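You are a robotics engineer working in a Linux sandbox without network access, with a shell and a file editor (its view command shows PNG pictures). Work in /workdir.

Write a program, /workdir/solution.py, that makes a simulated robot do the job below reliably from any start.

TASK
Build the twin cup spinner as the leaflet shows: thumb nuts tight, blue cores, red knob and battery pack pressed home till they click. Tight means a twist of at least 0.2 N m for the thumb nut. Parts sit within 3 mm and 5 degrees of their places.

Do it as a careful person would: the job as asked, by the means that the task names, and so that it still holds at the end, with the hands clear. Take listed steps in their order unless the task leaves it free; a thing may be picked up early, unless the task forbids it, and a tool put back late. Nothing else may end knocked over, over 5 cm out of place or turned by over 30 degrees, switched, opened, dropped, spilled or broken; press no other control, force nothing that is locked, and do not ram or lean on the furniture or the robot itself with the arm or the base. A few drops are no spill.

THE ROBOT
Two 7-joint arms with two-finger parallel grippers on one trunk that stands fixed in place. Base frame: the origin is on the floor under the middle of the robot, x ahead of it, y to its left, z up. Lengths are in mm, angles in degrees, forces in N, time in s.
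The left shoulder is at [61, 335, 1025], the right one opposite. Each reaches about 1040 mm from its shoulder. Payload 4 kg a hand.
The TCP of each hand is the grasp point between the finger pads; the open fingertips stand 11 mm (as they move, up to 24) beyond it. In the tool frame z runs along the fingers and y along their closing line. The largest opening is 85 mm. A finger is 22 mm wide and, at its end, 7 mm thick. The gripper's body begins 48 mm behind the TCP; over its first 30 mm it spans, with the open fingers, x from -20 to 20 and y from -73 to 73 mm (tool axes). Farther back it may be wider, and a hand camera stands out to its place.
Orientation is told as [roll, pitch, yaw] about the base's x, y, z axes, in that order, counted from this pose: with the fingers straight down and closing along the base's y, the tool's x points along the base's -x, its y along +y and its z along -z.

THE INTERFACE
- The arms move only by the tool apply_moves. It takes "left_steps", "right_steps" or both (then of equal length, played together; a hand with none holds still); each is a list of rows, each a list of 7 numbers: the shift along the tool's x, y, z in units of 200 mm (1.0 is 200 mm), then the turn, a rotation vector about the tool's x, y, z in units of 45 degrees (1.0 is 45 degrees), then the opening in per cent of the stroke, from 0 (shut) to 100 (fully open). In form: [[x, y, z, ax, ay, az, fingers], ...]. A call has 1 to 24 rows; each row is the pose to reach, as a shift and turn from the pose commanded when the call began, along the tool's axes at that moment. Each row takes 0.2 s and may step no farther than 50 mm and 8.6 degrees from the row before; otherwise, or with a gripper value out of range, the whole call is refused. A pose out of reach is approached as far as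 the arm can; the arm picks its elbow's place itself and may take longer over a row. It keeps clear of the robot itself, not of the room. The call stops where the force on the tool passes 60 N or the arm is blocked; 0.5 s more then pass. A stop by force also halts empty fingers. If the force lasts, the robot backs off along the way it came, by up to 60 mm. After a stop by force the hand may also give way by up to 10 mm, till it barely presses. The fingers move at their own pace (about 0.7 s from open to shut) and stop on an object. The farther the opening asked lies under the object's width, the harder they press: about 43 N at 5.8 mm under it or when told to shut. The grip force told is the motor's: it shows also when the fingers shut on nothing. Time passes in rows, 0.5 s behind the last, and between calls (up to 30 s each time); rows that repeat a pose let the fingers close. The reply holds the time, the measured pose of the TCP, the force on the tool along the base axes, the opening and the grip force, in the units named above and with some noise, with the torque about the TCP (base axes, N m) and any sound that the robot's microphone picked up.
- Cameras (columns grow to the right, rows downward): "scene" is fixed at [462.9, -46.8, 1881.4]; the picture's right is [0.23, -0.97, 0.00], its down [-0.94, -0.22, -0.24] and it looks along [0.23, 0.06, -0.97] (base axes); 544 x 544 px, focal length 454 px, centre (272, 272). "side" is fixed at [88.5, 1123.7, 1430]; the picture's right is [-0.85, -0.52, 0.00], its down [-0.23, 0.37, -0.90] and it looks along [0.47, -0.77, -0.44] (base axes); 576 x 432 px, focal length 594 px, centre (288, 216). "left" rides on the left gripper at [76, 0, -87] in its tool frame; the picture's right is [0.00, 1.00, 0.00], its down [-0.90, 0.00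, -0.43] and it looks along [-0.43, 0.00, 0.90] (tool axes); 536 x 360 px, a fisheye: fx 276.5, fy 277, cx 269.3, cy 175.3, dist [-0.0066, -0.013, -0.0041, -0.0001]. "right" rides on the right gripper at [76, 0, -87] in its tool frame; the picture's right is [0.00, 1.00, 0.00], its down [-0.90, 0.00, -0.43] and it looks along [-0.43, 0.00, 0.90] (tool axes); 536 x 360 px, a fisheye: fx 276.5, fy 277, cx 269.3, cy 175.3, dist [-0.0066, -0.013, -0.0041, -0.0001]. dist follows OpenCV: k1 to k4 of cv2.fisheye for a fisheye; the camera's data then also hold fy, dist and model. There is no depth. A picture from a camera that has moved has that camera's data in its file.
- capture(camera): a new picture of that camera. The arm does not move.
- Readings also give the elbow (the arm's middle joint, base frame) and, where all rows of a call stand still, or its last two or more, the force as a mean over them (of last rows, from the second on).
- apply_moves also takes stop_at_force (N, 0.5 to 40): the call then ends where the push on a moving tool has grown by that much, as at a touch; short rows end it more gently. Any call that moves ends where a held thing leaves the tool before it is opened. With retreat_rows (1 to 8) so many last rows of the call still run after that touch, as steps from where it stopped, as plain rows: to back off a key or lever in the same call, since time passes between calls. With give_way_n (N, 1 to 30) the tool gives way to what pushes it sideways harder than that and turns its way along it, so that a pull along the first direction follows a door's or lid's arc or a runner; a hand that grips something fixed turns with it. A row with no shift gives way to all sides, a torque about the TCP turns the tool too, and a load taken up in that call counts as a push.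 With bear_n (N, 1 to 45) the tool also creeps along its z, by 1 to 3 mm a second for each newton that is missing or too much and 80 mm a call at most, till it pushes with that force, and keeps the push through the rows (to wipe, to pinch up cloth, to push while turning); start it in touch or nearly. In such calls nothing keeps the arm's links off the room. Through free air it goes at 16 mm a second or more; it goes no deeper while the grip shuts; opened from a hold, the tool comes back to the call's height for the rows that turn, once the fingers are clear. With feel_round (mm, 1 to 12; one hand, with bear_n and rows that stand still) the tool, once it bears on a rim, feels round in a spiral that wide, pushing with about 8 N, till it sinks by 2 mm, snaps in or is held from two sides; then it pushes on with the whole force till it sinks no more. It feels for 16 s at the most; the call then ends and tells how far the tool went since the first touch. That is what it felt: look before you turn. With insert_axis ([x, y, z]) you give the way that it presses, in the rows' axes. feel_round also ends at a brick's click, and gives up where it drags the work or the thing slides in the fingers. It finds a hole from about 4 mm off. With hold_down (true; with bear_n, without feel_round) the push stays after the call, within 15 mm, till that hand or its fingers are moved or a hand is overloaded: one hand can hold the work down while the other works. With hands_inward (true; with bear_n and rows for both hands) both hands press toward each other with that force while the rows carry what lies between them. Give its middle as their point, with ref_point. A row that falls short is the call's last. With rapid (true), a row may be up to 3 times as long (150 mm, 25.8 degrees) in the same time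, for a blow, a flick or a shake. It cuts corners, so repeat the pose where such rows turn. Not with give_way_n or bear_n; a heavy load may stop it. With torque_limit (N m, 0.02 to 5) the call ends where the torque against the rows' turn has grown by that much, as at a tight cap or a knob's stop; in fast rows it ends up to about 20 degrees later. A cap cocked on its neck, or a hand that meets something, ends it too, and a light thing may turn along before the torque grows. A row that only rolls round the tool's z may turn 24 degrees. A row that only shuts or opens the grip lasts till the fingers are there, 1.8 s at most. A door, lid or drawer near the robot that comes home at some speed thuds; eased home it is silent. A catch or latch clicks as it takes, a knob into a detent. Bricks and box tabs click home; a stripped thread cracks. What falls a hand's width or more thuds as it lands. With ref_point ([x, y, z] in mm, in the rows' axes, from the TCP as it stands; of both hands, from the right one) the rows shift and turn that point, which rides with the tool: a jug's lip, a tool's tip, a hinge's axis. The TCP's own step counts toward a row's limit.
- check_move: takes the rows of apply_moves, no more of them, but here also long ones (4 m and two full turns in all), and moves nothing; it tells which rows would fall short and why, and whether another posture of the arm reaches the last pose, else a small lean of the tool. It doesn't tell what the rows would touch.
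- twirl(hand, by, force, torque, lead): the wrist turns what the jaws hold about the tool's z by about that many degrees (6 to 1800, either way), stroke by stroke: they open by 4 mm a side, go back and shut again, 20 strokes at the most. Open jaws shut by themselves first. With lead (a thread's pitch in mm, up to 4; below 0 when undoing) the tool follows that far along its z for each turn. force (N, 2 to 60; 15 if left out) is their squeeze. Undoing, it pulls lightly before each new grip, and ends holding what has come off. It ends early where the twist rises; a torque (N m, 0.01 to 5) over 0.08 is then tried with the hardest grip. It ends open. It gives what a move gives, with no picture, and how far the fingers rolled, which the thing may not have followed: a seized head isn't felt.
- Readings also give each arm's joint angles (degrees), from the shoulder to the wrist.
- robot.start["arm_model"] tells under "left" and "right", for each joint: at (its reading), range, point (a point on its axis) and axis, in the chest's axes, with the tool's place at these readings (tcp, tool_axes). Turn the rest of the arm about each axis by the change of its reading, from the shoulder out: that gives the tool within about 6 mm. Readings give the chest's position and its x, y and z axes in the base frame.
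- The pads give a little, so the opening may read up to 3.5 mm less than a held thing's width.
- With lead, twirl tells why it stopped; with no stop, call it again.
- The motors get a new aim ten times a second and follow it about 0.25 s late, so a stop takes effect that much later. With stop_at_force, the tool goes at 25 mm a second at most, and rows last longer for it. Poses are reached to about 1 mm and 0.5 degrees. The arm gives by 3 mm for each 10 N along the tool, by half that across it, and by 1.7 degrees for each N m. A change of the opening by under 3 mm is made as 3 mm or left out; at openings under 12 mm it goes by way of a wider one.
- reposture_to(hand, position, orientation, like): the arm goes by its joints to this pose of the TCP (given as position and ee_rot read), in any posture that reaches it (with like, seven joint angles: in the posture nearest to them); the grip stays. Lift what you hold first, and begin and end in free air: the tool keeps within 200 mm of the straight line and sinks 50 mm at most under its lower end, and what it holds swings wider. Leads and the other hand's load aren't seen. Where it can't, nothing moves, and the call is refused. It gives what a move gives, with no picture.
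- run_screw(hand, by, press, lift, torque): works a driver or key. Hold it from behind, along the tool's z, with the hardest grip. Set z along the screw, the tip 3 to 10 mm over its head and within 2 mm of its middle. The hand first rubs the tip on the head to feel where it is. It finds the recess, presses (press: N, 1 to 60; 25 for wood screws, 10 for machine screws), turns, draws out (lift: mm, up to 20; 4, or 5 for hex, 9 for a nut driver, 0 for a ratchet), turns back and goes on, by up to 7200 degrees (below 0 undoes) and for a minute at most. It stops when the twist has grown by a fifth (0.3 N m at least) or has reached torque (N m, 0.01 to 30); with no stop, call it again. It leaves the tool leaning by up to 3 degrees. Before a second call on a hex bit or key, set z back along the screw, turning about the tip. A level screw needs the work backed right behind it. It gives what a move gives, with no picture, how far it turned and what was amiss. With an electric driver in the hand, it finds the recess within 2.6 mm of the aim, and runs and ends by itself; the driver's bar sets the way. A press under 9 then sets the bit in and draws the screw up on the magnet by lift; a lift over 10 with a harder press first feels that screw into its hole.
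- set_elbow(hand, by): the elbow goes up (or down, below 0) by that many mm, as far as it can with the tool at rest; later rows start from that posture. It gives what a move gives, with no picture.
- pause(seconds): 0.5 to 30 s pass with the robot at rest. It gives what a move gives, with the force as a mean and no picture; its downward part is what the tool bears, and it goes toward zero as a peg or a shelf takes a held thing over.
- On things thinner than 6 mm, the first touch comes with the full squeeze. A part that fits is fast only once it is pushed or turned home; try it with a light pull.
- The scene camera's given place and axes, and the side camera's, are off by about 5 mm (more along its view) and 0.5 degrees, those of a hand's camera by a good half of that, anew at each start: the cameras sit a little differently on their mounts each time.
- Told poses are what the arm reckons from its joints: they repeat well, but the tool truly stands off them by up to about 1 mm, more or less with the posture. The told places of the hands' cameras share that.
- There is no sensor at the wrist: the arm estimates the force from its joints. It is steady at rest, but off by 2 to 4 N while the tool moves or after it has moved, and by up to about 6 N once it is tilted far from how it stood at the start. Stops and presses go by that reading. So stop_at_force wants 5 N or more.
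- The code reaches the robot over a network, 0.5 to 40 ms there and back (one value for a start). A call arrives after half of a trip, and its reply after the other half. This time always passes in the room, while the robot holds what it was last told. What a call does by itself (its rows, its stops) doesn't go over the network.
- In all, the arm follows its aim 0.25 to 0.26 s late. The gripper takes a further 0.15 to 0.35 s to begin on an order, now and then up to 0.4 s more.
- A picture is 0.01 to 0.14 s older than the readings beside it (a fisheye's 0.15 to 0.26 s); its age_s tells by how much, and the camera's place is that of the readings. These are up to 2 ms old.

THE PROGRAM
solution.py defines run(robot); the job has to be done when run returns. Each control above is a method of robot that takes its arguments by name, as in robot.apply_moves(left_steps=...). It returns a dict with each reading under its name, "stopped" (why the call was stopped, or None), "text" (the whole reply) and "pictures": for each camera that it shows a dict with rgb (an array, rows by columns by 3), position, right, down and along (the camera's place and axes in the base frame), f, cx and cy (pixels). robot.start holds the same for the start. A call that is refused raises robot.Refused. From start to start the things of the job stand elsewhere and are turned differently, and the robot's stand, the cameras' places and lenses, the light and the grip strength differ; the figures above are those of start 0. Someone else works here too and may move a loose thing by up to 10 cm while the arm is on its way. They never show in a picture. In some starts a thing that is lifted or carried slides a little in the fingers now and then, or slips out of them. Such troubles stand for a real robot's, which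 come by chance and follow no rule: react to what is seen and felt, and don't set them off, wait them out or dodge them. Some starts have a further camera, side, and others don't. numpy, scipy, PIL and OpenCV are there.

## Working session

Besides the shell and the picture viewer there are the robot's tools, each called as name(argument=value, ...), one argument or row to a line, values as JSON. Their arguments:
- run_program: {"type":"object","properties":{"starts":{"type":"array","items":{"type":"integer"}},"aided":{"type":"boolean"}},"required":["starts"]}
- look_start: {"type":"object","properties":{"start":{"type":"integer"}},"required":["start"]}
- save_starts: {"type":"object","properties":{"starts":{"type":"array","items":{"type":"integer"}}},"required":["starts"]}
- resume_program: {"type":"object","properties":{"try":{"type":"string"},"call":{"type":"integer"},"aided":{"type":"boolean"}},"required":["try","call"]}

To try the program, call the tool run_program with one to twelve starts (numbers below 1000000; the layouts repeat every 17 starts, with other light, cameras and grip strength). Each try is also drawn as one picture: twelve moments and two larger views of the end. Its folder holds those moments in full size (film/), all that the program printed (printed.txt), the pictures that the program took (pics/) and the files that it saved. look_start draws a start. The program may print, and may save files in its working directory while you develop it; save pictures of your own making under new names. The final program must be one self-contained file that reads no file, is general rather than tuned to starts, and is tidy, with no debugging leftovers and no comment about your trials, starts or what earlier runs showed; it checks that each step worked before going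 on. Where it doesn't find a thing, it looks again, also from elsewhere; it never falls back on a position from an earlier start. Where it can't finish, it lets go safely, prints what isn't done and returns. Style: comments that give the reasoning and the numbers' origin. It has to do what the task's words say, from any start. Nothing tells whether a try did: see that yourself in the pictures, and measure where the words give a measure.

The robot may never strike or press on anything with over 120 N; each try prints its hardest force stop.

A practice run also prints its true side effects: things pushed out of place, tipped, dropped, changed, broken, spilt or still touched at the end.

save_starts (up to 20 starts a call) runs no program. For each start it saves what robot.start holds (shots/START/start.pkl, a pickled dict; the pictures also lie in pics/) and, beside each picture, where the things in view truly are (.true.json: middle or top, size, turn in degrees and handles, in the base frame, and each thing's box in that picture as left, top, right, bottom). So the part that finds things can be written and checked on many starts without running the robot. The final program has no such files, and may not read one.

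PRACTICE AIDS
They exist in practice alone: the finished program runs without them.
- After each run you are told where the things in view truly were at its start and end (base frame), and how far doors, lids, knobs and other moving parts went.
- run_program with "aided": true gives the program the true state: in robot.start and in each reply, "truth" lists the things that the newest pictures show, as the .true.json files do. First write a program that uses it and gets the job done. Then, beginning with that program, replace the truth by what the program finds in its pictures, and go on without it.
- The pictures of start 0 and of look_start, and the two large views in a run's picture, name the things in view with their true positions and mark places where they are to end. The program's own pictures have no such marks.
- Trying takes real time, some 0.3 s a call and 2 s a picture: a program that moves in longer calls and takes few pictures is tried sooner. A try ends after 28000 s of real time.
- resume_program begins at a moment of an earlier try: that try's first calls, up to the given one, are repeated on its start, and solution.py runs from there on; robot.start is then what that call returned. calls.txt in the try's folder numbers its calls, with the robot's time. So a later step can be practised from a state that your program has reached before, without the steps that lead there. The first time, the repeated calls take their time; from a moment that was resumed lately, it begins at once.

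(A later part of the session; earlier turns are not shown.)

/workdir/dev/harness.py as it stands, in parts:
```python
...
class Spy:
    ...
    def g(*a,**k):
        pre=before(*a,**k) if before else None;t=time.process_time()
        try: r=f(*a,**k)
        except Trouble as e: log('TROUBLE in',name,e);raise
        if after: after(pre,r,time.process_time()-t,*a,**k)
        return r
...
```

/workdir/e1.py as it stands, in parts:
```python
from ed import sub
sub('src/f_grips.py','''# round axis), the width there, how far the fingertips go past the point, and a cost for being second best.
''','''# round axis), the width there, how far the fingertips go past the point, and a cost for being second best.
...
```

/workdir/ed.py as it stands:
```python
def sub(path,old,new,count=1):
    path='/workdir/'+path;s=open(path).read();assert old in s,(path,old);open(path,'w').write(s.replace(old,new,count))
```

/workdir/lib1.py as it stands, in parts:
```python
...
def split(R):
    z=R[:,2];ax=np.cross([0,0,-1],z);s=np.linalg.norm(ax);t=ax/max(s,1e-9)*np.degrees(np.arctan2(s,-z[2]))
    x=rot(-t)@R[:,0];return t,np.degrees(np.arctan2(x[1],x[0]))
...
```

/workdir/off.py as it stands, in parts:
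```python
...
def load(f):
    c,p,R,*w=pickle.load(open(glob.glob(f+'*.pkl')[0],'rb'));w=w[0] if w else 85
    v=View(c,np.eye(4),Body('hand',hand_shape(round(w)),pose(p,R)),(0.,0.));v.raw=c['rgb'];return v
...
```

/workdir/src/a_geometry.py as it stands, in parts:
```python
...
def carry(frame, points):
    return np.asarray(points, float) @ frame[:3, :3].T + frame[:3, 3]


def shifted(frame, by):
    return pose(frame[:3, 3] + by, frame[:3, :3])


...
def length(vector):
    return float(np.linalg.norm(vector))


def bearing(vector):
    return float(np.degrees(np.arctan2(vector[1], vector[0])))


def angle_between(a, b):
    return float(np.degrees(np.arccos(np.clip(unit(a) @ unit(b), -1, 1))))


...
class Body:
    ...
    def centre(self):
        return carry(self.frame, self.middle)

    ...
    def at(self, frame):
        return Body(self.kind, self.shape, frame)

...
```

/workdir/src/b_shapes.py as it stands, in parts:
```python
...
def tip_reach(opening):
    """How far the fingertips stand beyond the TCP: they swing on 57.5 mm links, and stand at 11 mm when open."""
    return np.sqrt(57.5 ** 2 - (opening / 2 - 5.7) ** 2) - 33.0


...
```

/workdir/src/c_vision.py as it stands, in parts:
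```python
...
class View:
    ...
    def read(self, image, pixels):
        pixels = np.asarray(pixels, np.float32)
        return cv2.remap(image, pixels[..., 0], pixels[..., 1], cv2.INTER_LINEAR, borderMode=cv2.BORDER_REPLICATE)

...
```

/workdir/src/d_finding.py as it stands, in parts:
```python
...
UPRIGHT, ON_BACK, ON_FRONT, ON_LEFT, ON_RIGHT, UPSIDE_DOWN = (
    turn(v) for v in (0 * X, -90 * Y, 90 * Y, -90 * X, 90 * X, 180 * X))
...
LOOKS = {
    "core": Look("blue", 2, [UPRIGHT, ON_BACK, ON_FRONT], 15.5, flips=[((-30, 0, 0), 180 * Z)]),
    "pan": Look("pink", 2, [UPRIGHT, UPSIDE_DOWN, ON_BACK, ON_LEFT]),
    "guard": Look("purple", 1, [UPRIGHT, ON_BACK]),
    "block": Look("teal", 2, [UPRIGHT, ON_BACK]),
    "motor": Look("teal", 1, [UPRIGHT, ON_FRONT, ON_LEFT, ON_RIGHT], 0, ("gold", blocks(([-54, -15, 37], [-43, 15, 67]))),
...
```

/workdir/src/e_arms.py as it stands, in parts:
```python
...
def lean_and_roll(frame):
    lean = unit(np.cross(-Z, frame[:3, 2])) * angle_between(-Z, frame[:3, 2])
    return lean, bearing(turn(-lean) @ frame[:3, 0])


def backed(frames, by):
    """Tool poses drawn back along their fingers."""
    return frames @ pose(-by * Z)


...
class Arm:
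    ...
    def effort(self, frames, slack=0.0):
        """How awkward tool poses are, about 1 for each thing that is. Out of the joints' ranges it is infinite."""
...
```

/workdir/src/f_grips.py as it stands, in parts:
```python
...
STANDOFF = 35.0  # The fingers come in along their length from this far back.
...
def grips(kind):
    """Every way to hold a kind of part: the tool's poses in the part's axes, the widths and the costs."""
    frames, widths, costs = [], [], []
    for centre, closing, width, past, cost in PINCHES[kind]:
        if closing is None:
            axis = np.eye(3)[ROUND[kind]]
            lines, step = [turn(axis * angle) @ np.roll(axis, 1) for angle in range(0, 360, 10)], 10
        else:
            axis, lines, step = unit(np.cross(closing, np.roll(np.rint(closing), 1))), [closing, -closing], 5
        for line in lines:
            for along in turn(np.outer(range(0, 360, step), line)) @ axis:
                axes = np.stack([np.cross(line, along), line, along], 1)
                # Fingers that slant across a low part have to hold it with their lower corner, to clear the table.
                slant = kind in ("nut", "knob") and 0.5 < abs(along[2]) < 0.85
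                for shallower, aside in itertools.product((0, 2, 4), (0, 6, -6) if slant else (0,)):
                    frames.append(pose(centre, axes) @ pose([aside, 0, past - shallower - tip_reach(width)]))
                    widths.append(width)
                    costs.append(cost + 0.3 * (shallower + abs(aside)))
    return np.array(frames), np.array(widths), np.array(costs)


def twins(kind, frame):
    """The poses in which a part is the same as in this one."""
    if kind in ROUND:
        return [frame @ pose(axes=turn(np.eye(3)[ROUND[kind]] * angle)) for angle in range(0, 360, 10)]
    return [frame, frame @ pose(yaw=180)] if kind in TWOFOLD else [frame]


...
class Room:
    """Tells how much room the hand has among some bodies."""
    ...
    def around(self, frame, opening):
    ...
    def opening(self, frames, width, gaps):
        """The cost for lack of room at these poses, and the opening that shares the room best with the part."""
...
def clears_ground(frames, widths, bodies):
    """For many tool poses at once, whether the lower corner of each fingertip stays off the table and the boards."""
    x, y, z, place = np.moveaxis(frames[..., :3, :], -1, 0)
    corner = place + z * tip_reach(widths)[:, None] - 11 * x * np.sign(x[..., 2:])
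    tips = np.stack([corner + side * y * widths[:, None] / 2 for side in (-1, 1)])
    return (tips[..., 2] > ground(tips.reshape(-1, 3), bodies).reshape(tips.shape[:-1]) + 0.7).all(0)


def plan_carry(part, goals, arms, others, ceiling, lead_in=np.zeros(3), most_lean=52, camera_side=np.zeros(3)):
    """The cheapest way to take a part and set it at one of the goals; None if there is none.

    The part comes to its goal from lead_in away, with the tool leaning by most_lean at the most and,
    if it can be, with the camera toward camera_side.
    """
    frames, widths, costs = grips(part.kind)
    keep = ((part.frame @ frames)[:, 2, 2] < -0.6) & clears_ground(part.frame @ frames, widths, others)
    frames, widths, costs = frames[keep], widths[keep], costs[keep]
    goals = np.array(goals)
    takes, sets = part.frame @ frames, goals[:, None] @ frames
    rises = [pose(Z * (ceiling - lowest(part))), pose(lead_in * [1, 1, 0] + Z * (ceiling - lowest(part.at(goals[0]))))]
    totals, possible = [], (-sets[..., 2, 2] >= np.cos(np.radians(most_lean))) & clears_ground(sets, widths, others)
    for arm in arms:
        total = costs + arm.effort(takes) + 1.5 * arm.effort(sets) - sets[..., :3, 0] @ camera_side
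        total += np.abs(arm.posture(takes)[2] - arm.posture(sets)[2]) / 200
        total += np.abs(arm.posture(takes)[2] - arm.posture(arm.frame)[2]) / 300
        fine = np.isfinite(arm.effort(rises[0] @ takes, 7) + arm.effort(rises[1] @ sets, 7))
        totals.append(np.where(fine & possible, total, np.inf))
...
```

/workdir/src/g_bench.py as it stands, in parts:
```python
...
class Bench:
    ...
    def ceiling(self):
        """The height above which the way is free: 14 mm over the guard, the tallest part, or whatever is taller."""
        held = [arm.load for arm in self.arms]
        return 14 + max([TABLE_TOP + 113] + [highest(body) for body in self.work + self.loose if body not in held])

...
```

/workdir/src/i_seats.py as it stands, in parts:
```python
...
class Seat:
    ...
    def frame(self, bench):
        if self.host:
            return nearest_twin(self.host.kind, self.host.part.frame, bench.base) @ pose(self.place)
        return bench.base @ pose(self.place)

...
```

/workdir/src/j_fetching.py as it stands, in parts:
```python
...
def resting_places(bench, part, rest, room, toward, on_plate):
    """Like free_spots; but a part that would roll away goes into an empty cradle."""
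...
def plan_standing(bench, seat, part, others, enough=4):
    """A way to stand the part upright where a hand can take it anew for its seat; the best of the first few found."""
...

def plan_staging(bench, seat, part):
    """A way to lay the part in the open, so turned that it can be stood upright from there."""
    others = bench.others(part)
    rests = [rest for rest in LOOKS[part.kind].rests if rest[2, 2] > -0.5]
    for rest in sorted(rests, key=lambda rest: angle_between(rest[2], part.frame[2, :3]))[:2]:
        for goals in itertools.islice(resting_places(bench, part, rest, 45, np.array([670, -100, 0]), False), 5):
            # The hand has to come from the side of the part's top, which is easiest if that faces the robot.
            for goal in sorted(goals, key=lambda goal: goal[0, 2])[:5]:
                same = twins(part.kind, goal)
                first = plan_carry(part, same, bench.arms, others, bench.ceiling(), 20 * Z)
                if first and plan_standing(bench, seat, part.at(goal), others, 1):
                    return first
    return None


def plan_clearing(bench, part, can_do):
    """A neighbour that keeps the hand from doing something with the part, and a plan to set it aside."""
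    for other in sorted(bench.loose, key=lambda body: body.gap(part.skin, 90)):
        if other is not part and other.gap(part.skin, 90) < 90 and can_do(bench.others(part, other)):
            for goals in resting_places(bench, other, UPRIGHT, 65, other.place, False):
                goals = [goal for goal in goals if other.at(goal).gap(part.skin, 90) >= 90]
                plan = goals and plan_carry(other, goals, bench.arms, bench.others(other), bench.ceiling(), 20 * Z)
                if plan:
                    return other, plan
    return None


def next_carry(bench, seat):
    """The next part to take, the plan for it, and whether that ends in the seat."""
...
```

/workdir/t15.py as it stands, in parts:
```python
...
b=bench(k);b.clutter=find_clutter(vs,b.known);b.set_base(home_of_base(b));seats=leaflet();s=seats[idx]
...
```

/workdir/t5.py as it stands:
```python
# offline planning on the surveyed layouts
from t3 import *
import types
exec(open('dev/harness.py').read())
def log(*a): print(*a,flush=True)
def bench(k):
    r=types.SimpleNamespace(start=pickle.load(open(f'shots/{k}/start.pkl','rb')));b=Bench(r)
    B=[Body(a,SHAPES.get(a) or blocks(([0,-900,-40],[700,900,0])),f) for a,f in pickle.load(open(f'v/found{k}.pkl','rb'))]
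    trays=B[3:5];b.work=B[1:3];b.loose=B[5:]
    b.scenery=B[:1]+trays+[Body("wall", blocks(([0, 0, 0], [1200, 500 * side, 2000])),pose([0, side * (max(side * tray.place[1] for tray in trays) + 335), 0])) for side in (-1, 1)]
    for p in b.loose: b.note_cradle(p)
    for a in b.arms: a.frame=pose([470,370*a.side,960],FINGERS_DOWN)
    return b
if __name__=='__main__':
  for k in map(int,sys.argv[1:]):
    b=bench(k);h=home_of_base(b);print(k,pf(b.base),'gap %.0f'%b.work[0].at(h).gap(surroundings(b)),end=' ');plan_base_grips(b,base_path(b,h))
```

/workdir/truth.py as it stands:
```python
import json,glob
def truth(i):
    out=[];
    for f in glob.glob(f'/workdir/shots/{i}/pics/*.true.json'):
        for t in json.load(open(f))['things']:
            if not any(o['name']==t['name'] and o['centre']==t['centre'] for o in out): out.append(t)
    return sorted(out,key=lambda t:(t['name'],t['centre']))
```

```bash
cd /workdir && cat > t17.py <<'E'
# staging details: t17.py layout seed idx rest
exec(open('t15.py').read().split("frames,widths,costs=grips")[0])
import time
f=lambda g:'%.0f/%.0f'%(length(lean_and_roll(g)[0]),lean_and_roll(g)[1])
p=plan_carry(part,[shifted(part.frame,5*Z)],b.arms,others,b.ceiling());print('lift',p and p.cost)
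for room in (45,25):
  for goals in itertools.islice(resting_places(b,part,rest,room,np.array([670,-100,0]),False),6):
    print(room,goals[0][:3,3].round(),len(goals))
    for goal in sorted(goals,key=lambda goal:goal[0,2])[:4]:
        t=time.process_time()
        first=plan_carry(part,twins(part.kind,goal),b.arms,others,b.ceiling(),20*Z)
        lift=plan_carry(part.at(goal),[shifted(goal,5*Z)],b.arms,others,b.ceiling())
        second=plan_standing(b,s,part.at(goal),others,1)
        print('   ',goal[:2,2].round(1),first and round(first.cost,1),lift and round(lift.cost,1),second and (round(second.cost,1),second.goal[:3,3].round(),f(goal@second.grip),f(second.goal@second.grip)),'%.1f'%(time.process_time()-t))
print([g[0][:3,3].round() for g in resting_places(b,part,UPRIGHT,22,s.frame(b)[:3,3],True)])
E
export OMP_NUM_THREADS=1; timeout 250 python3 t17.py 10 1 2 ON_BACK > /tmp/a.txt &  timeout 250 python3 t17.py 10 1 19 ON_BACK > /tmp/b.txt; wait; cat /tmp/a.txt /tmp/b.txt
```

```text
[ 768. -108.  755.] [[-0.  1.  0.]
 [-0. -0.  1.]
 [ 1.  0.  0.]]
lift 5.655456054070578
45 [810.  36. 747.] 2
    [-1.  0.] None 4.8 None 3.7
    [ 1. -0.] None None None 1.9
45 [846.  36. 747.] 2
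    [-1.  0.] None 5.4 (np.float64(14.7), array([756., 204., 740.]), '40/0', '50/150') 2.4
    [ 1. -0.] None None None 1.8
45 [810.  72. 747.] 2
    [-1.  0.] None 5.0 None 3.0
    [ 1. -0.] None None None 1.8
45 [846.  72. 747.] 6
    [-1.  0.] None 4.9 None 2.9
    [-0.9 -0.5] None 6.2 (np.float64(13.8), array([756., 204., 740.]), '40/30', '50/150') 2.2
    [-0.9  0.5] None 4.7 None 1.1
    [ 0.9 -0.5] None None None 1.2
45 [810. 108. 747.] 2
    [-1.  0.] None 4.6 None 3.8
    [ 1. -0.] None None None 2.1
45 [846. 108. 747.] 6
    [-1.  0.] None 4.7 None 3.2
    [-0.9 -0.5] None 6.0 (np.float64(13.9), array([756., 204., 740.]), '40/30', '50/150') 1.8
    [-0.9  0.5] None 4.7 None 1.1
    [ 0.9 -0.5] None None None 1.2
25 [804.  18. 747.] 2
    [-0. -1.] None 9.5 None 1.1
    [0. 1.] 10.3 9.5 None 1.2
25 [798.  36. 747.] 2
    [-1.  0.] None 4.4 None 3.8
    [ 1. -0.] None None None 2.2
25 [789.  50. 747.] 2
    [-0.5  0.9] 10.5 5.9 (np.float64(13.7), array([756., 204., 740.]), '40/-60', '50/150') 1.8
    [ 0.5 -0.9] None 9.0 None 1.1
25 [798.  72. 747.] 2
    [-1.  0.] None None None 3.6
    [ 1. -0.] None None None 2.0
25 [834.  60. 747.] 6
    [-1.  0.] None 4.7 None 3.0
    [-0.9 -0.5] None 6.2 (np.float64(13.5), array([756., 204., 740.]), '40/30', '50/150') 2.1
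    [-0.9  0.5] None 4.7 None 1.1
    [ 0.9 -0.5] None None None 1.2
25 [870.  36. 747.] 2
    [-1.  0.] None 6.3 (np.float64(14.3), array([756., 204., 740.]), '40/0', '50/150') 2.4
    [ 1. -0.] None None None 1.8
[array([720., 168., 740.]), array([720., 204., 740.]), array([732., 132., 740.]), array([720., 240., 740.]), array([732.,  96., 740.]), array([756., 168., 740.]), array([756., 204., 740.]), array([732.,  60., 740.]), array([768., 132., 740.]), array([756., 240., 740.]), array([768.,  96., 740.]), array([792., 168., 740.]), array([756., 276., 740.]), array([768.,  60., 740.]), array([792., 204., 740.]), array([804., 132., 740.]), array([792., 240., 740.]), array([804.,  96., 740.]), array([792., 276., 740.]), array([804.,  60., 740.]), array([828., 168., 740.]), array([828., 204., 740.]), array([768.,   0., 740.]), array([840., 132., 740.]), array([828., 240., 740.])]
[ 756. -252.  761.] [[ 0. -1. -0.]
 [ 0.  0. -1.]
 [ 1.  0.  0.]]
lift 3.904294835601931
45 [844.  48. 753.] 2
    [-1.  0.] None 4.3 None 16.3
    [ 1. -0.] 7.7 3.8 None 1.7
45 [880.  48. 753.] 2
    [-1.  0.] None 5.3 None 11.4
    [ 1. -0.] None 4.3 None 2.4
45 [844.  84. 753.] 2
    [-1.  0.] None 4.3 (np.float64(12.0), array([792.,  12., 740.]), '40/0', '50/120') 5.1
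    [ 1. -0.] 6.3 3.8 None 1.6
45 [880.  84. 753.] 2
    [-1.  0.] None 5.1 (np.float64(15.2), array([768.,  84., 740.]), '40/180', '50/-30') 4.7
    [ 1. -0.] 7.3 4.3 None 1.6
45 [844. 120. 753.] 2
    [-1.  0.] None 4.3 (np.float64(14.5), array([792.,  12., 740.]), '40/0', '50/120') 4.3
    [ 1. -0.] 6.6 3.6 None 1.1
45 [880. 120. 753.] 2
    [-1.  0.] None 5.1 (np.float64(12.1), array([792.,  12., 740.]), '40/0', '50/120') 4.1
    [ 1. -0.] 8.3 4.3 None 1.6
25 [ 672. -188.  761.] 1
    [-0. -1.] 3.9 3.8 None 6.9
25 [ 856. -192.  761.] 2
    [-1.  0.] 6.3 4.3 (np.float64(12.1), array([768., 120., 740.]), '45/0', '45/-150') 5.3
    [ 1. -0.] 4.8 3.7 None 1.6
25 [ 756. -188.  761.] 1
    [-0. -1.] 3.9 3.9 None 5.0
25 [716.  48. 753.] 1
    [ 1. -0.] 6.6 7.0 None 2.2
25 [802. -33. 753.] 1
    [0.5 0.9] 15.6 5.1 None 1.3
25 [856.  48. 753.] 4
    [-1.  0.] None 5.1 None 12.7
    [-0.9 -0.5] None 4.5 (np.float64(13.4), array([804., -24., 740.]), '40/30', '50/-90') 7.2
    [ 0.9 -0.5] 6.2 4.3 None 1.7
    [ 1. -0.] None 3.9 None 2.5
[array([732.,  60., 740.]), array([732.,  96., 740.]), array([732., 132., 740.]), array([768.,  48., 740.]), array([768.,  84., 740.]), array([732., 168., 740.]), array([768., 120., 740.]), array([792.,  12., 740.]), array([768., 156., 740.]), array([732., 204., 740.]), array([804.,  48., 740.]), array([804.,  84., 740.]), array([804., 120., 740.]), array([804., -24., 740.]), array([768., 192., 740.]), array([804., 156., 740.]), array([828.,  12., 740.]), array([840.,  48., 740.]), array([840.,  84., 740.]), array([768., 228., 740.]), array([804., 192., 740.]), array([840., 120., 740.]), array([840., 156., 740.]), array([804., 228., 740.]), array([ 768., -168.,  748.])]
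```

```bash
cd /workdir && cat > e7.py <<'E'
from ed import sub
sub('src/f_grips.py','''                slant = kind in ("nut", "knob") and 0.5 < abs(along[2]) < 0.85
                for shallower, aside in itertools.product((0, 2, 4), (0, 6, -6) if slant else (0,)):
''','''                slant = kind in ("nut", "knob") and 0.6 < abs(along[2]) < 0.8
                for shallower, aside in itertools.product(*([(0, 2, 4, 6), (0, 6, -6)] if slant else [(0, 2, 4), [0]])):
''')
sub('src/f_grips.py','''    keep = ((part.frame @ frames)[:, 2, 2] < -0.6) & clears_ground(part.frame @ frames, widths, others)
    frames, widths, costs = frames[keep], widths[keep], costs[keep]
    goals = np.array(goals)
    takes, sets''','''    goals, takes = np.array(goals), part.frame @ frames
    keep = np.any([np.isfinite(arm.effort(takes)) for arm in arms], axis=0) & clears_ground(takes, widths, others)
    keep &= (goals[:, 2, :3] @ frames[:, :3, 2].T).min(0) <= -np.cos(np.radians(most_lean))
    if not keep.any():
        return None
    frames, widths, costs = frames[keep], widths[keep], costs[keep]
    takes, sets''')
s=open('src/j_fetching.py').read()
a=s.index('def plan_staging');b=s.index('def plan_clearing')
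s=s[:a]+'''def plan_staging(bench, seat, part):
    """A way to lay the part in the open, so turned that it can be stood upright from there; or a step toward that."""
    others, within, beyond = bench.others(part), [], []

    def lay(start, stop):
        return plan_carry(part.at(start), twins(part.kind, stop), bench.arms, others, bench.ceiling(), 20 * Z)

    def serves(stop):
        return plan_standing(bench, seat, part.at(stop), others, 1)

    rests = [rest for rest in LOOKS[part.kind].rests if rest[2, 2] > -0.5]
    rests = sorted(rests, key=lambda rest: angle_between(rest[2], part.frame[2, :3]))[:2]
    for room, rest in itertools.product((45, 25), rests):
        for stops in itertools.islice(resting_places(bench, part, rest, room, np.array([670, -100, 0]), False), 5):
            # The hand has to come from the side of the part's top, which is easiest if that faces the robot.
            for stop in sorted(stops, key=lambda stop: stop[0, 2])[:5]:
                first = lay(part.frame, stop)
                if first and serves(stop):
                    return first
                (within if first else beyond).append(first or stop)
    for stop in itertools.islice(filter(serves, beyond), 4):
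        for first in sorted(within, key=lambda plan: plan.cost):
            if lay(first.goal, stop):
                return first
    return None


'''+s[b:]
open('src/j_fetching.py','w').write(s)
E
PYTHONPATH=. python3 e7.py; export OMP_NUM_THREADS=1; (timeout 560 python3 t14.py 10 1 block guard nut knob > /tmp/a.txt &  timeout 560 python3 t14.py 3 2 block guard nut knob > /tmp/b.txt; wait); cat /tmp/a.txt /tmp/b.txt
```

```text
10 block up=[1. 0. 0.] at [ 768. -108.  755.] yaw -0 [block->[819.  -2. 747.] r c10 25/-0 25/30] [block->[756. 240. 740.] l c13 40/-60 50/150] [ l c1 5/60 5/0] 14s
10 nut up=[1. 0. 0.] at [792. 372. 761.] yaw 60 [nut->[735. -90. 761.] l c3 10/-30 20/60] [nut->[744.  48. 740.] r c15 40/-120 50/90] [ l c2 10/10 10/10] 37s
10 nut up=[ 0.  0. -1.] at [792. 360. 755.] yaw -150 TROUBLE no grip on the nut serves 72s
10 knob up=[1. 0. 0.] at [ 564. -168.  761.] yaw -0 [knob->[744. -84. 748.] l c14 40/-90 50/90] [ r c2 10/20 10/30] 9s
10 knob up=[ 0.  0. -1.] at [ 564. -132.  756.] yaw 30 [knob->[ 740. -139.  761.] r c11 50/130 40/60] [knob->[740. -96. 761.] r c4 10/-120 10/-0] [knob->[708. -84. 748.] l c15 40/0 50/170] [ r c1 0/10 0/20] 31s
10 guard up=[1. 0. 0.] at [ 744. -252.  761.] yaw 180 [guard->[ 856. -192.  761.] r c6 20/90 20/0] [guard->[768. 156. 740.] l c12 45/0 45/-150] [ l c2 15/-60 15/0] 27s
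3 block up=[1. 0. 0.] at [ 782. -168.  755.] yaw 180 [bar->[ 770. -444.  740.] r c3 0/-4 0/-0] TROUBLE no grip on the block serves 76s
3 nut up=[1. 0. 0.] at [618. 372. 761.] yaw 120 [nut->[770. 120. 740.] l c9 50/-150 40/-60] [ l c2 10/-50 10/-50] 14s
3 nut up=[ 0.  0. -1.] at [594. 360. 755.] yaw -0 TROUBLE no grip on the nut serves 86s
3 knob up=[1. 0. 0.] at [ 559. -288.  761.] yaw -90 [knob->[727. -77. 753.] r c3 10/-0 14/-121] [knob->[ 594. -240.  748.] r c15 40/60 50/160] [ r c1 0/10 0/30] 30s
3 knob up=[ 0.  0. -1.] at [ 571. -276.  756.] yaw -150 [knob->[719. -91. 753.] r c12 50/110 40/60] [knob->[727. -77. 753.] r c8 10/-120 10/60] [knob->[ 594. -240.  748.] r c14 40/60 50/140] [ r c1 0/30 0/50] 56s
3 guard up=[1. 0. 0.] at [ 758. -312.  761.] yaw 180 [guard->[ 665. -236.  761.] r c4 5/90 5/90] [guard->[805.  72. 740.] r c13 40/-90 50/60] [ l c2 20/-30 20/0] 40s
```

```bash
cd /workdir && export OMP_NUM_THREADS=1; timeout 350 python3 t17.py 3 2 2 ON_BACK > /tmp/a.txt & cat > t18.py <<'E'
exec(open('t15.py').read().split("frames,widths,costs=grips")[0])
frames,widths,costs=grips(part.kind)
stop=next(resting_places(b,part,ON_BACK,45,np.array([670,-100,0]),False))[0]
takes=part.frame@frames
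best={}
for g in twins('nut',stop)[::3]:
    sets=g@frames
    k1=takes[:,2,2]<-0.6;k2=clears_ground(takes,widths,others);k3=sets[:,2,2]<-0.6;k4=clears_ground(sets,widths,others)
    print((k1&k3).sum(),(k1&k2&k3).sum(),(k1&k3&k4).sum(),(k1&k2&k3&k4).sum())
room,itself=Room(others),Room([part])
for n in np.nonzero(k1&k3)[0][:40]:
    print(n,frames[n][:3,2].round(2),carry(frames[n],Z*tip_reach(25.3)).round(1),k2[n],k4[n],'%.1f %.1f'%(room.around(takes[n],25.3),room.around(sets[n],25.3)))
E
timeout 200 python3 t18.py 10 1 8 UPSIDE_DOWN; wait; cat /tmp/a.txt
```

```text
[792. 372. 755.] [[-0. -1. -0.]
 [-1.  0.  0.]
 [ 0.  0. -1.]]
288 24 144 2
288 24 144 2
288 24 144 2
288 24 144 2
288 24 144 2
288 24 144 2
288 24 144 2
288 24 144 2
288 24 144 2
288 24 144 2
288 24 144 2
288 24 144 2
1767 [-0.77  0.    0.64] [-4.2  0.  12.5] False False -3.2 -3.3
1768 [-0.77  0.    0.64] [-0.4  0.  17.1] False False -7.8 -3.4
1769 [-0.77  0.    0.64] [-8.1  0.   7.9] False False -2.5 -3.3
1770 [-0.77  0.    0.64] [-2.7  0.  11.2] False False -2.2 -2.6
1771 [-0.77  0.    0.64] [ 1.2 -0.  15.8] False True -6.5 -2.0
1772 [-0.77  0.    0.64] [-6.5  0.   6.7] False False -1.2 -3.4
1773 [-0.77  0.    0.64] [-1.1  0.  10. ] False False -3.5 -3.9
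1774 [-0.77  0.    0.64] [ 2.7 -0.  14.6] False True -5.2 -0.7
1775 [-0.77  0.    0.64] [-5.   0.   5.4] False False 0.1 -4.0
1776 [-0.77  0.    0.64] [ 0.4 -0.   8.7] False False -3.2 -2.7
1777 [-0.77  0.    0.64] [ 4.2 -0.  13.3] False True -3.9 0.6
1778 [-0.77  0.    0.64] [-3.5  0.   4.1] True False 1.4 -2.7
1947 [-0.75 -0.13  0.64] [-4.1 -0.7 12.5] False False -3.2 -3.5
1948 [-0.75 -0.13  0.64] [-0.4 -0.1 17.1] False True -7.8 -0.8
1949 [-0.75 -0.13  0.64] [-7.9 -1.4  7.9] False False -2.5 -2.2
1950 [-0.75 -0.13  0.64] [-2.6 -0.5 11.2] False False -2.2 -3.0
1951 [-0.75 -0.13  0.64] [ 1.2  0.2 15.8] False True -6.5 0.6
1952 [-0.75 -0.13  0.64] [-6.4 -1.1  6.7] False False -1.2 -3.7
1953 [-0.75 -0.13  0.64] [-1.1 -0.2 10. ] False True -3.5 -1.6
1954 [-0.75 -0.13  0.64] [ 2.7  0.5 14.6] False True -5.2 2.0
1955 [-0.75 -0.13  0.64] [-4.9 -0.9  5.4] False False 0.1 -2.9
1956 [-0.75 -0.13  0.64] [0.4 0.1 8.7] False True -3.2 -0.1
1957 [-0.75 -0.13  0.64] [ 4.2  0.7 13.3] False True -3.9 3.5
1958 [-0.75 -0.13  0.64] [-3.4 -0.6  4.1] True False 1.4 -3.8
1959 [-0.63 -0.11  0.77] [-3.5 -0.6 13.2] False False -1.6 -2.9
1960 [-0.63 -0.11  0.77] [ 1.   0.2 17.1] False True -2.3 -0.8
1961 [-0.63 -0.11  0.77] [-8.  -1.4  9.4] False False -2.5 -3.1
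1962 [-0.63 -0.11  0.77] [-2.2 -0.4 11.7] False False -3.1 -3.9
1963 [-0.63 -0.11  0.77] [ 2.3  0.4 15.5] False True -0.7 0.4
1964 [-0.63 -0.11  0.77] [-6.7 -1.2  7.8] False False -1.0 -2.1
1965 [-0.63 -0.11  0.77] [-0.9 -0.2 10.1] False False -3.3 -2.7
1966 [-0.63 -0.11  0.77] [ 3.6  0.6 14. ] False True -0.8 1.6
1967 [-0.63 -0.11  0.77] [-5.5 -1.   6.3] False False 0.5 -3.3
1968 [-0.63 -0.11  0.77] [0.3 0.1 8.6] False True -1.8 -1.5
1969 [-0.63 -0.11  0.77] [ 4.8  0.9 12.5] False True -2.3 2.8
1970 [-0.63 -0.11  0.77] [-4.2 -0.7  4.8] True False 2.1 -3.5
2127 [-0.72 -0.26  0.64] [-4.  -1.4 12.5] False False -3.2 -1.7
2128 [-0.72 -0.26  0.64] [-0.3 -0.1 17.1] False True -7.8 2.1
2129 [-0.72 -0.26  0.64] [-7.6 -2.8  7.9] False False -2.5 -3.7
2130 [-0.72 -0.26  0.64] [-2.5 -0.9 11.2] False True -2.2 -0.2
[ 782. -168.  755.] [[ 0. -1. -0.]
 [ 0.  0. -1.]
 [ 1.  0.  0.]]
lift 5.6364971265450245
45 [812. -12. 747.] 2
    [-1.  0.] None 4.8 None 3.8
    [ 1. -0.] None None None 1.5
45 [812.  24. 747.] 2
    [-1.  0.] None None None 4.1
    [ 1. -0.] None None None 1.2
45 [847. -12. 747.] 4
    [-1.  0.] None 5.6 (np.float64(14.3), array([723., 192., 740.]), '40/0', '50/180') 2.0
    [-0.9 -0.5] None 5.3 (np.float64(17.2), array([770.,  84., 740.]), '45/30', '45/180') 2.0
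    [0.9 0.5] None None None 1.1
    [ 1. -0.] None None None 1.4
45 [847.  24. 747.] 4
    [-1.  0.] None 5.4 None 3.5
    [-0.9 -0.5] None 5.7 (np.float64(13.8), array([758., 156., 740.]), '40/30', '50/150') 2.6
    [0.9 0.5] None None None 1.2
    [ 1. -0.] None None None 1.2
45 [812.  60. 747.] 2
    [-1.  0.] None 4.5 None 3.9
    [ 1. -0.] None None None 1.5
45 [847.  60. 747.] 2
    [-1.  0.] None 5.3 None 3.8
    [ 1. -0.] None None None 1.0
25 [788. -12. 747.] 2
    [-1.  0.] None 4.5 None 3.9
    [ 1. -0.] None None None 1.3
25 [793. -30. 747.] 2
    [-0. -1.] 6.9 6.9 None 1.0
    [0. 1.] None 6.9 None 0.9
25 [823. -12. 747.] 4
    [-1.  0.] None 5.3 None 4.9
    [-0.9 -0.5] None 4.7 (np.float64(14.0), array([758., 156., 740.]), '40/30', '50/150') 2.0
    [0.9 0.5] None 9.4 None 0.9
    [ 1. -0.] None None None 1.1
25 [788.  24. 747.] 2
    [-1.  0.] None None None 3.2
    [ 1. -0.] None None None 0.9
25 [843. -22. 747.] 2
    [-0.5 -0.9] None 6.7 (np.float64(12.6), array([723., 192., 740.]), '40/60', '50/180') 1.5
    [0.5 0.9] None None None 0.8
25 [823.  24. 747.] 6
    [-1.  0.] None 4.9 None 2.5
    [-0.9 -0.5] None 5.3 None 2.4
    [-0.9  0.5] None 4.7 None 2.6
    [ 0.9 -0.5] 11.1 9.6 None 0.8
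[array([723., 120., 740.]), array([723., 156., 740.]), array([735.,  84., 740.]), array([723., 192., 740.]), array([735.,  48., 740.]), array([758., 120., 740.]), array([758., 156., 740.]), array([735.,  12., 740.]), array([770.,  84., 740.]), array([758., 192., 740.]), array([770.,  48., 740.]), array([700., 276., 740.]), array([735., 252., 740.]), array([793., 120., 740.]), array([793., 156., 740.]), array([770.,  12., 740.]), array([770., 228., 740.]), array([805.,  84., 740.]), array([793., 192., 740.]), array([758., -24., 740.]), array([805.,  48., 740.]), array([735., 288., 740.]), array([828., 120., 740.]), array([805.,  12., 740.]), array([828., 156., 740.])]
```

```bash
cd /workdir && cat > e7.py <<'E'
from ed import sub
sub('src/j_fetching.py','''        return plan_carry(part.at(start), twins(part.kind, stop), bench.arms, others, bench.ceiling(), 20 * Z)
''','''        # A nut is so small that a slanting finger meets the table first; it falls the last few millimetres.
        goals = twins(part.kind, shifted(stop, 4.5 * Z * (part.kind == "nut")))
        return plan_carry(part.at(start), goals, bench.arms, others, bench.ceiling(), 20 * Z)
''')
E
PYTHONPATH=. python3 e7.py; export OMP_NUM_THREADS=1; (timeout 560 python3 t14.py 10 1 nut arbor bar > /tmp/a.txt &  timeout 560 python3 t14.py 3 2 nut arbor bar > /tmp/b.txt; wait); cat /tmp/a.txt /tmp/b.txt
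```

```text
10 arbor up=[0. 0. 1.] at [768. 468. 760.] yaw -90 [ l c8 22/2 20/90] 2s
10 bar up=[1. 0. 0.] at [ 768. -252.  755.] yaw -0 TROUBLE no grip on the bar serves 0s
10 bar up=[ 0.  0. -1.] at [ 780. -168.  752.] yaw -120 [guard->[ 768. -336.  740.] r c1 10/-0 10/-0] TROUBLE no grip on the bar serves 56s
10 bar up=[0. 0. 1.] at [ 744. -180.  752.] yaw -60 [ r c6 10/-60 10/0] 1s
10 nut up=[1. 0. 0.] at [780. 372. 761.] yaw -120 [nut->[735. -90. 765.] l c3 10/-30 20/-120] [nut->[768. 120. 740.] r c12 40/-120 50/80] [ l c2 10/-50 10/-50] 34s
10 nut up=[ 0.  0. -1.] at [744. 312. 747.] yaw 30 TROUBLE no grip on the nut serves 87s
3 arbor up=[0. 0. 1.] at [653. 444. 760.] yaw 180 [ l c3 10/90 0/-90] 2s
3 bar up=[1. 0. 0.] at [ 805. -216.  755.] yaw 90 TROUBLE no grip on the bar serves 0s
3 bar up=[ 0.  0. -1.] at [ 793. -228.  752.] yaw 60 [guard->[ 770. -432.  740.] r c1 10/-4 10/-0] TROUBLE no grip on the bar serves 62s
3 bar up=[0. 0. 1.] at [ 758. -228.  752.] yaw -90 [ r c6 5/90 5/0] 1s
3 nut up=[1. 0. 0.] at [583. 348. 761.] yaw 30 [nut->[770. 120. 740.] l c10 50/120 40/-60] [ l c2 10/-50 10/-50] 16s
3 nut up=[ 0.  0. -1.] at [583. 324. 755.] yaw 150 TROUBLE no grip on the nut serves 94s
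```

```bash
cd /workdir && export OMP_NUM_THREADS=1; cat > t18.py <<'E'
exec(open('t15.py').read().split("frames,widths,costs=grips")[0])
frames,widths,costs=grips(part.kind)
takes=part.frame@frames
stop=next(resting_places(b,part,ON_BACK,45,np.array([670,-100,0]),False))[0]
room,itself=Room(others),Room([part])
k2=clears_ground(takes,widths,others)&(takes[:,2,2]<-0.6)&(takes[:,2,2]>-0.8)
print(k2.sum(),[(np.isfinite(a.effort(takes))&k2).sum() for a in b.arms])
for n in np.nonzero(k2&np.any([np.isfinite(a.effort(takes)) for a in b.arms],0))[0][::2]:
    c,o=room.opening([takes[n],backed(takes[n],STANDOFF)],widths[n],(7,5,3.5,2.5))
    sets=np.array(twins('nut',shifted(stop,4.5*Z)))@frames[n];ok=(sets[:,2,2]<-np.cos(np.radians(52)))
    print(n,frames[n][:3,2].round(2),carry(frames[n],Z*tip_reach(25.3)).round(1),'%.1f %.1f'%(c,room.around(takes[n],25.3)),ok.sum(),(ok&clears_ground(sets,np.full(36,25.3),others)).sum(),[round(room.around(s,25.3),1) for s in sets[ok]])
E
timeout 200 python3 t18.py 10 1 8 UPSIDE_DOWN
```

```text
[792. 372. 755.] [[-0. -1. -0.]
 [-1.  0.  0.]
 [ 0.  0. -1.]]
144 [np.int64(50), np.int64(0)]
382 [ 0.22 -0.6   0.77] [ 1.5 -4.   4.8] inf -16.5 3 3 [np.float64(1.4), np.float64(4.6), np.float64(1.4)]
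562 [ 0.32 -0.56  0.77] [ 2.1 -3.7  4.8] inf -12.3 3 3 [np.float64(1.4), np.float64(4.6), np.float64(1.4)]
742 [ 0.41 -0.49  0.77] [ 2.7 -3.3  4.8] inf -15.4 3 3 [np.float64(1.4), np.float64(4.6), np.float64(1.4)]
922 [ 0.49 -0.41  0.77] [ 3.3 -2.7  4.8] inf -16.6 3 3 [np.float64(1.4), np.float64(4.6), np.float64(1.4)]
1102 [ 0.56 -0.32  0.77] [ 3.7 -2.1  4.8] inf -22.9 3 3 [np.float64(1.4), np.float64(4.6), np.float64(1.4)]
1282 [ 0.6  -0.22  0.77] [ 4.  -1.5  4.8] inf -22.2 3 3 [np.float64(1.4), np.float64(4.6), np.float64(1.4)]
1970 [-0.63 -0.11  0.77] [-4.2 -0.7  4.8] 2.0 2.1 3 3 [np.float64(1.4), np.float64(1.4), np.float64(4.6)]
2150 [-0.6  -0.22  0.77] [-4.  -1.5  4.8] inf 1.2 3 3 [np.float64(1.4), np.float64(4.6), np.float64(1.4)]
2330 [-0.56 -0.32  0.77] [-3.7 -2.1  4.8] inf -4.6 3 3 [np.float64(1.4), np.float64(4.6), np.float64(1.4)]
2510 [-0.49 -0.41  0.77] [-3.3 -2.7  4.8] inf -12.1 3 3 [np.float64(1.4), np.float64(4.6), np.float64(1.4)]
2690 [-0.41 -0.49  0.77] [-2.7 -3.3  4.8] inf -10.6 3 3 [np.float64(1.4), np.float64(4.6), np.float64(1.4)]
2870 [-0.32 -0.56  0.77] [-2.1 -3.7  4.8] inf -18.4 3 3 [np.float64(1.4), np.float64(4.6), np.float64(1.4)]
3218 [-0.13 -0.75  0.64] [-0.6 -3.4  4.1] inf -21.0 7 7 [np.float64(-1.6), np.float64(0.7), np.float64(3.5), np.float64(6.7), np.float64(3.5), np.float64(0.7), np.float64(-1.6)]
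3578 [ 0.13 -0.75  0.64] [ 0.6 -3.4  4.1] inf -23.8 7 7 [np.float64(-1.6), np.float64(0.7), np.float64(3.5), np.float64(6.7), np.float64(3.5), np.float64(0.7), np.float64(-1.6)]
3770 [ 0.22 -0.6   0.77] [ 1.5 -4.   4.8] inf -16.5 3 3 [np.float64(1.4), np.float64(4.6), np.float64(1.4)]
3950 [ 0.32 -0.56  0.77] [ 2.1 -3.7  4.8] inf -10.2 3 3 [np.float64(1.4), np.float64(4.6), np.float64(1.4)]
4130 [ 0.41 -0.49  0.77] [ 2.7 -3.3  4.8] inf -15.4 3 3 [np.float64(1.4), np.float64(4.6), np.float64(1.4)]
4310 [ 0.49 -0.41  0.77] [ 3.3 -2.7  4.8] inf -16.6 3 3 [np.float64(1.4), np.float64(4.6), np.float64(1.4)]
4490 [ 0.56 -0.32  0.77] [ 3.7 -2.1  4.8] inf -22.9 3 3 [np.float64(1.4), np.float64(4.6), np.float64(1.4)]
4670 [ 0.6  -0.22  0.77] [ 4.  -1.5  4.8] inf -22.2 3 3 [np.float64(1.4), np.float64(4.6), np.float64(1.4)]
5242 [-0.6  -0.22  0.77] [-4.  -1.5  4.8] inf 1.2 3 3 [np.float64(1.4), np.float64(4.6), np.float64(1.4)]
5422 [-0.56 -0.32  0.77] [-3.7 -2.1  4.8] inf -4.6 3 3 [np.float64(1.4), np.float64(4.6), np.float64(1.4)]
5602 [-0.49 -0.41  0.77] [-3.3 -2.7  4.8] inf -12.1 3 3 [np.float64(1.4), np.float64(4.6), np.float64(1.4)]
5782 [-0.41 -0.49  0.77] [-2.7 -3.3  4.8] inf -10.6 3 3 [np.float64(1.4), np.float64(4.6), np.float64(1.4)]
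5962 [-0.32 -0.56  0.77] [-2.1 -3.7  4.8] inf -18.4 3 3 [np.float64(1.4), np.float64(4.6), np.float64(1.4)]
```

```bash
cd /workdir && cat > e7.py <<'E'
from ed import sub
sub('src/j_fetching.py','''    rests = [rest for rest in LOOKS[part.kind].rests if rest[2, 2] > -0.5]
''','''    rests = [rest for rest in LOOKS[part.kind].rests if rest[2, 2] > min(part.frame[2, 2], 0) - 0.5]
''')
E
PYTHONPATH=. python3 e7.py; export OMP_NUM_THREADS=1; (timeout 560 python3 t14.py 10 1 nut  > /tmp/a.txt &  timeout 560 python3 t14.py 3 2 nut > /tmp/b.txt; wait); cat /tmp/a.txt /tmp/b.txt
```

```text
10 nut up=[1. 0. 0.] at [780. 372. 761.] yaw 60 TROUBLE no grip on the nut serves 2s
10 nut up=[ 0.  0. -1.] at [792. 372. 755.] yaw -120 [nut->[768. -96. 766.] l c12 40/80 40/10] [nut->[735. -90. 765.] l c15 50/-80 48/49] [nut->[792. 192. 740.] r c13 40/-120 50/70] [ l c2 10/20 10/10] 155s
3 nut up=[1. 0. 0.] at [583. 336. 761.] yaw -120 [nut->[ 752. -135.  765.] r c8 30/150 10/-30] [nut->[770. 120. 740.] r c11 41/154 50/80] [ l c2 10/-20 10/-20] 92s
3 nut up=[ 0.  0. -1.] at [618. 372. 755.] yaw -60 [nut->[758. -84. 758.] l c11 40/100 40/100] [nut->[ 750. -126.  765.] l c16 50/-80 48/49] [nut->[770. 120. 740.] r c11 51/55 40/-110] [ l c2 10/20 10/10] 261s
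```

```bash
cd /workdir && export OMP_NUM_THREADS=1; (timeout 570 python3 t6.py 0 1 2 3 4 5 6 7 8 > /tmp/a.txt &  timeout 570 python3 t6.py 9 10 11 12 13 14 15 16 > /tmp/b.txt; wait); cat /tmp/a.txt /tmp/b.txt | cut -c1-210
```

```text
== 0 home y 29
bar [guard->[ 780. -468.  740.] r c0.8 w13 10/-0 10/-0] [ r c2.4 w14 0/-0 0/0] 9s
battery [battery->[ 696. -192.  748.] l c10.2 w48 45/-92 45/180] [ r c1.1 w48 0/0 0/90] 5s
== 1 home y -28
bar [guard->[ 770. -540.  740.] r c1.3 w13 15/1 15/-30] [ r c3.0 w14 0/1 0/0] 7s
battery [battery->[ 745. -139.  764.] r c2.3 w40 16/-91 0/-30] [battery->[ 700. -252.  748.] r c8.5 w32 45/60 45/-90] [ r c1.0 w48 0/0 0/90] 7s
== 2 home y -4
bar [guard->[ 794. -144.  740.] r c1.2 w13 15/3 15/30] [ r c2.5 w14 0/3 0/0] 9s
nut [ l c5.2 w25 17/13 30/-120] 1s
battery [battery->[803.  17. 756.] r c7.9 w48 25/102 25/60] [battery->[ 735. -252.  748.] r c9.0 w48 40/60 50/-90] [ r c1.2 w48 0/90 0/90] 54s
== 3 home y 80
bar [guard->[ 817. -396.  740.] r c1.2 w13 15/-4 15/-0] [ r c3.0 w14 0/-3 0/0] 9s
battery [battery->[790. -72. 756.] r c12.1 w40 45/114 45/-90] [battery->[ 723. -144.  748.] l c8.9 w48 45/0 45/180] [ r c1.0 w48 0/-0 0/90] 12s
== 4 home y -10
bar [guard->[ 770. -540.  740.] r c1.3 w13 15/-0 15/-30] [ r c3.0 w14 0/0 0/0] 7s
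nut [ r c5.7 w25 22/-23 30/-10] 1s
== 5 home y 125
bar [guard->[ 782. -372.  740.] r c0.9 w13 10/-0 10/-0] [ r c3.0 w14 0/-0 0/0] 8s
battery [battery->[756. -79. 772.] r c9.4 w40 49/96 45/-30] [battery->[ 559. -192.  748.] r c8.0 w32 50/60 40/90] [ r c1.0 w48 0/0 0/90] 6s
== 6 home y -13
bar [guard->[ 794. -540.  740.] r c1.8 w13 20/-2 20/-30] [ r c3.0 w14 0/-2 0/0] 8s
battery [battery->[ 747. -228.  748.] r c8.0 w48 50/-146 40/90] [ r c0.8 w48 0/90 0/90] 2s
== 7 home y 74
bar [guard->[ 817. -396.  740.] r c1.2 w13 15/-0 15/-0] [ r c3.0 w14 0/-0 0/0] 6s
battery [battery->[ 712. -144.  748.] l c7.6 w48 45/-96 45/180] [ r c1.1 w48 0/-0 0/90] 4s
== 8 home y 26
bar [guard->[ 793. -432.  740.] r c1.2 w13 15/-0 15/-0] [ r c3.0 w14 0/0 0/0] 8s
battery [battery->[ 766. -180.  764.] r c0.8 w48 5/-3 5/0] [battery->[ 711. -180.  748.] l c9.3 w48 45/0 45/180] [ r c0.8 w48 0/-0 0/90] 19s
== 9 home y 131
bar [guard->[ 770. -372.  740.] r c0.9 w13 10/-0 10/-0] [ r c3.0 w14 0/-0 0/0] 7s
nut [ l c6.9 w25 21/-20 30/80] 1s
nut [nut->[738. -90. 765.] l c6.6 w25 39/-85 22/-122] [nut->[758.  48. 740.] r c10.9 w25 51/-125 40/70] [ l c2.4 w25 10/-20 10/-30] 69s
battery [battery->[ 594. -204.  748.] l c7.3 w48 50/-175 40/-90] [ r c0.7 w48 0/90 0/90] 3s
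== 10 home y 125
bar [guard->[ 768. -372.  740.] r c0.8 w13 10/-0 10/-0] [ r c3.0 w14 0/0 0/0] 7s
== 11 home y 14
bar [guard->[ 782. -540.  740.] r c1.3 w13 15/-0 15/-30] [ r c3.0 w14 0/-0 0/0] 9s
battery [battery->[ 733. -151.  756.] r c2.4 w40 5/50 5/-30] [battery->[ 548. -180.  740.] r c10.5 w48 45/60 45/-90] [ l c0.7 w48 5/-90 5/-90] 21s
== 12 home y -7
bar [guard->[ 782. -528.  740.] r c1.2 w13 15/3 15/-0] [ r c3.0 w14 0/3 0/0] 7s
battery [battery->[ 729. -122.  756.] r c5.5 w40 32/92 25/-120] [battery->[770. -76. 756.] r c2.6 w40 10/60 10/-0] [battery->[ 746. -216.  748.] r c8.7 w48 45/90 45/-90] [ r c1.2 w48 0/90 0/90] 102s
== 13 home y 29
bar [guard->[ 828. -444.  740.] r c1.7 w13 20/7 20/-0] [ r c3.0 w14 0/7 0/0] 8s
battery [battery->[769. -79. 756.] r c2.9 w40 10/17 10/-30] [battery->[ 735. -192.  748.] r c8.7 w48 45/60 45/-90] [ r c1.1 w48 0/90 0/90] 11s
== 14 home y 83
bar [guard->[ 817. -396.  740.] r c1.2 w13 15/-2 15/-0] [ r c3.0 w14 0/-2 0/0] 6s
battery [battery->[ 712. -144.  748.] l c7.7 w48 50/-93 40/180] [ r c1.0 w48 0/-0 0/90] 5s
== 15 home y 77
bar [guard->[ 756. -408.  740.] r c0.8 w13 10/-0 10/-0] [ r c3.0 w14 0/-0 0/0] 9s
battery [battery->[764. -72. 756.] r c3.6 w40 4/88 20/-90] [battery->[ 708. -144.  748.] l c12.3 w48 40/0 50/180] [ r c1.1 w48 0/-0 0/90] 7s
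== 16 home y 86
bar [guard->[ 805. -384.  740.] r c1.2 w13 15/-2 15/-0] [ r c2.3 w14 0/-2 0/0] 7s
```

```bash
cd /workdir && export OMP_NUM_THREADS=1; cat > t19.py <<'E'
from t5 import *
for k in range(17):
    b=bench(k)
    print(k,[(p.kind,p.centre.round().astype(int).tolist(),round(angle_between(p.frame[:3,2],Z)),round(bearing(p.frame[:3,2]))) for p in b.loose if p.kind in('nut','knob','motor','pan') and angle_between(p.frame[:3,2],Z)>3])
E
python3 t19.py; head -12 t3.py; python3 - <<'E'
import json,glob
for f in glob.glob('/workdir/shots/9/pics/*scene*.true.json')+glob.glob('/workdir/shots/9/pics/*left*.true.json'):
    d=json.load(open(f));print(f);
    for t in (d if isinstance(d,list) else d.get('things',d)): 
        if 'nut' in str(t): print(t)
E
```

```text
0 []
1 [('nut', [532, 349, 749], 11, -177)]
2 [('nut', [531, 426, 751], 43, 178)]
3 [('nut', [533, 448, 748], 15, -170)]
4 [('nut', [546, 269, 751], 43, -179)]
5 []
6 [('knob', [541, -216, 754], 40, 177), ('nut', [539, 181, 750], 38, -86)]
7 []
8 [('nut', [560, 217, 749], 18, -87)]
9 [('knob', [529, -61, 752], 24, 178), ('nut', [550, 382, 751], 42, -176), ('nut', [561, 599, 754], 139, -86)]
10 [('nut', [562, 351, 749], 16, -175)]
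11 []
12 [('knob', [533, -261, 752], 21, 178)]
13 []
14 [('knob', [531, -326, 753], 21, 179)]
15 [('nut', [710, 543, 748], 15, 90)]
16 [('nut', [537, 531, 751], 44, 178)]
from off import *
from truth import truth
import sys,time
def rundir(k): return glob.glob(f'/workdir/runs/00[89]_start{k}')[0] if k<13 else f'/workdir/runs/010_start{k}'
def survey(k):
    V=[[load(f'{rundir(k)}/v{n:03d}') for n in ns] for ns in (range(1,7),range(7,13))]
    for vs in V:
        cast=np.median(np.vstack([v.table_hues() for v in vs]),axis=0)-TABLE_TINT
        m=Freedom([2.5,2.5,2.5,.3,.3,.3],vs,[v.frame for v in vs]);pp=[(v,Body('fingers',pad_edges(85.1),v.hand.frame)) for v in vs]
        search(pp,m,[7,7,6,0,0,0],[]);fit(pp,[m],[])
        for v in vs: v.cast=cast
    vs=V[0]+V[1];table=find_table(vs);work,s=find_base(vs,table);trays=find_boards('tray',2,vs,table)
/workdir/shots/9/pics/000_scene.true.json
{'name': 'thumb nut', 'centre': [561.0, 594.0, 751.0], 'size': [26.0, 26.0, 14.0], 'yaw': 96.0, 'tilt': 41, 'foot_top_z': [737.0, 765.0], 'box': [132, 454, 145, 469]}
/workdir/shots/9/pics/000_left.true.json
{'name': 'thumb nut', 'centre': [561.0, 594.0, 751.0], 'size': [26.0, 26.0, 14.0], 'yaw': 96.0, 'tilt': 41, 'foot_top_z': [737.0, 765.0], 'box': [429, 149, 438, 164]}
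```

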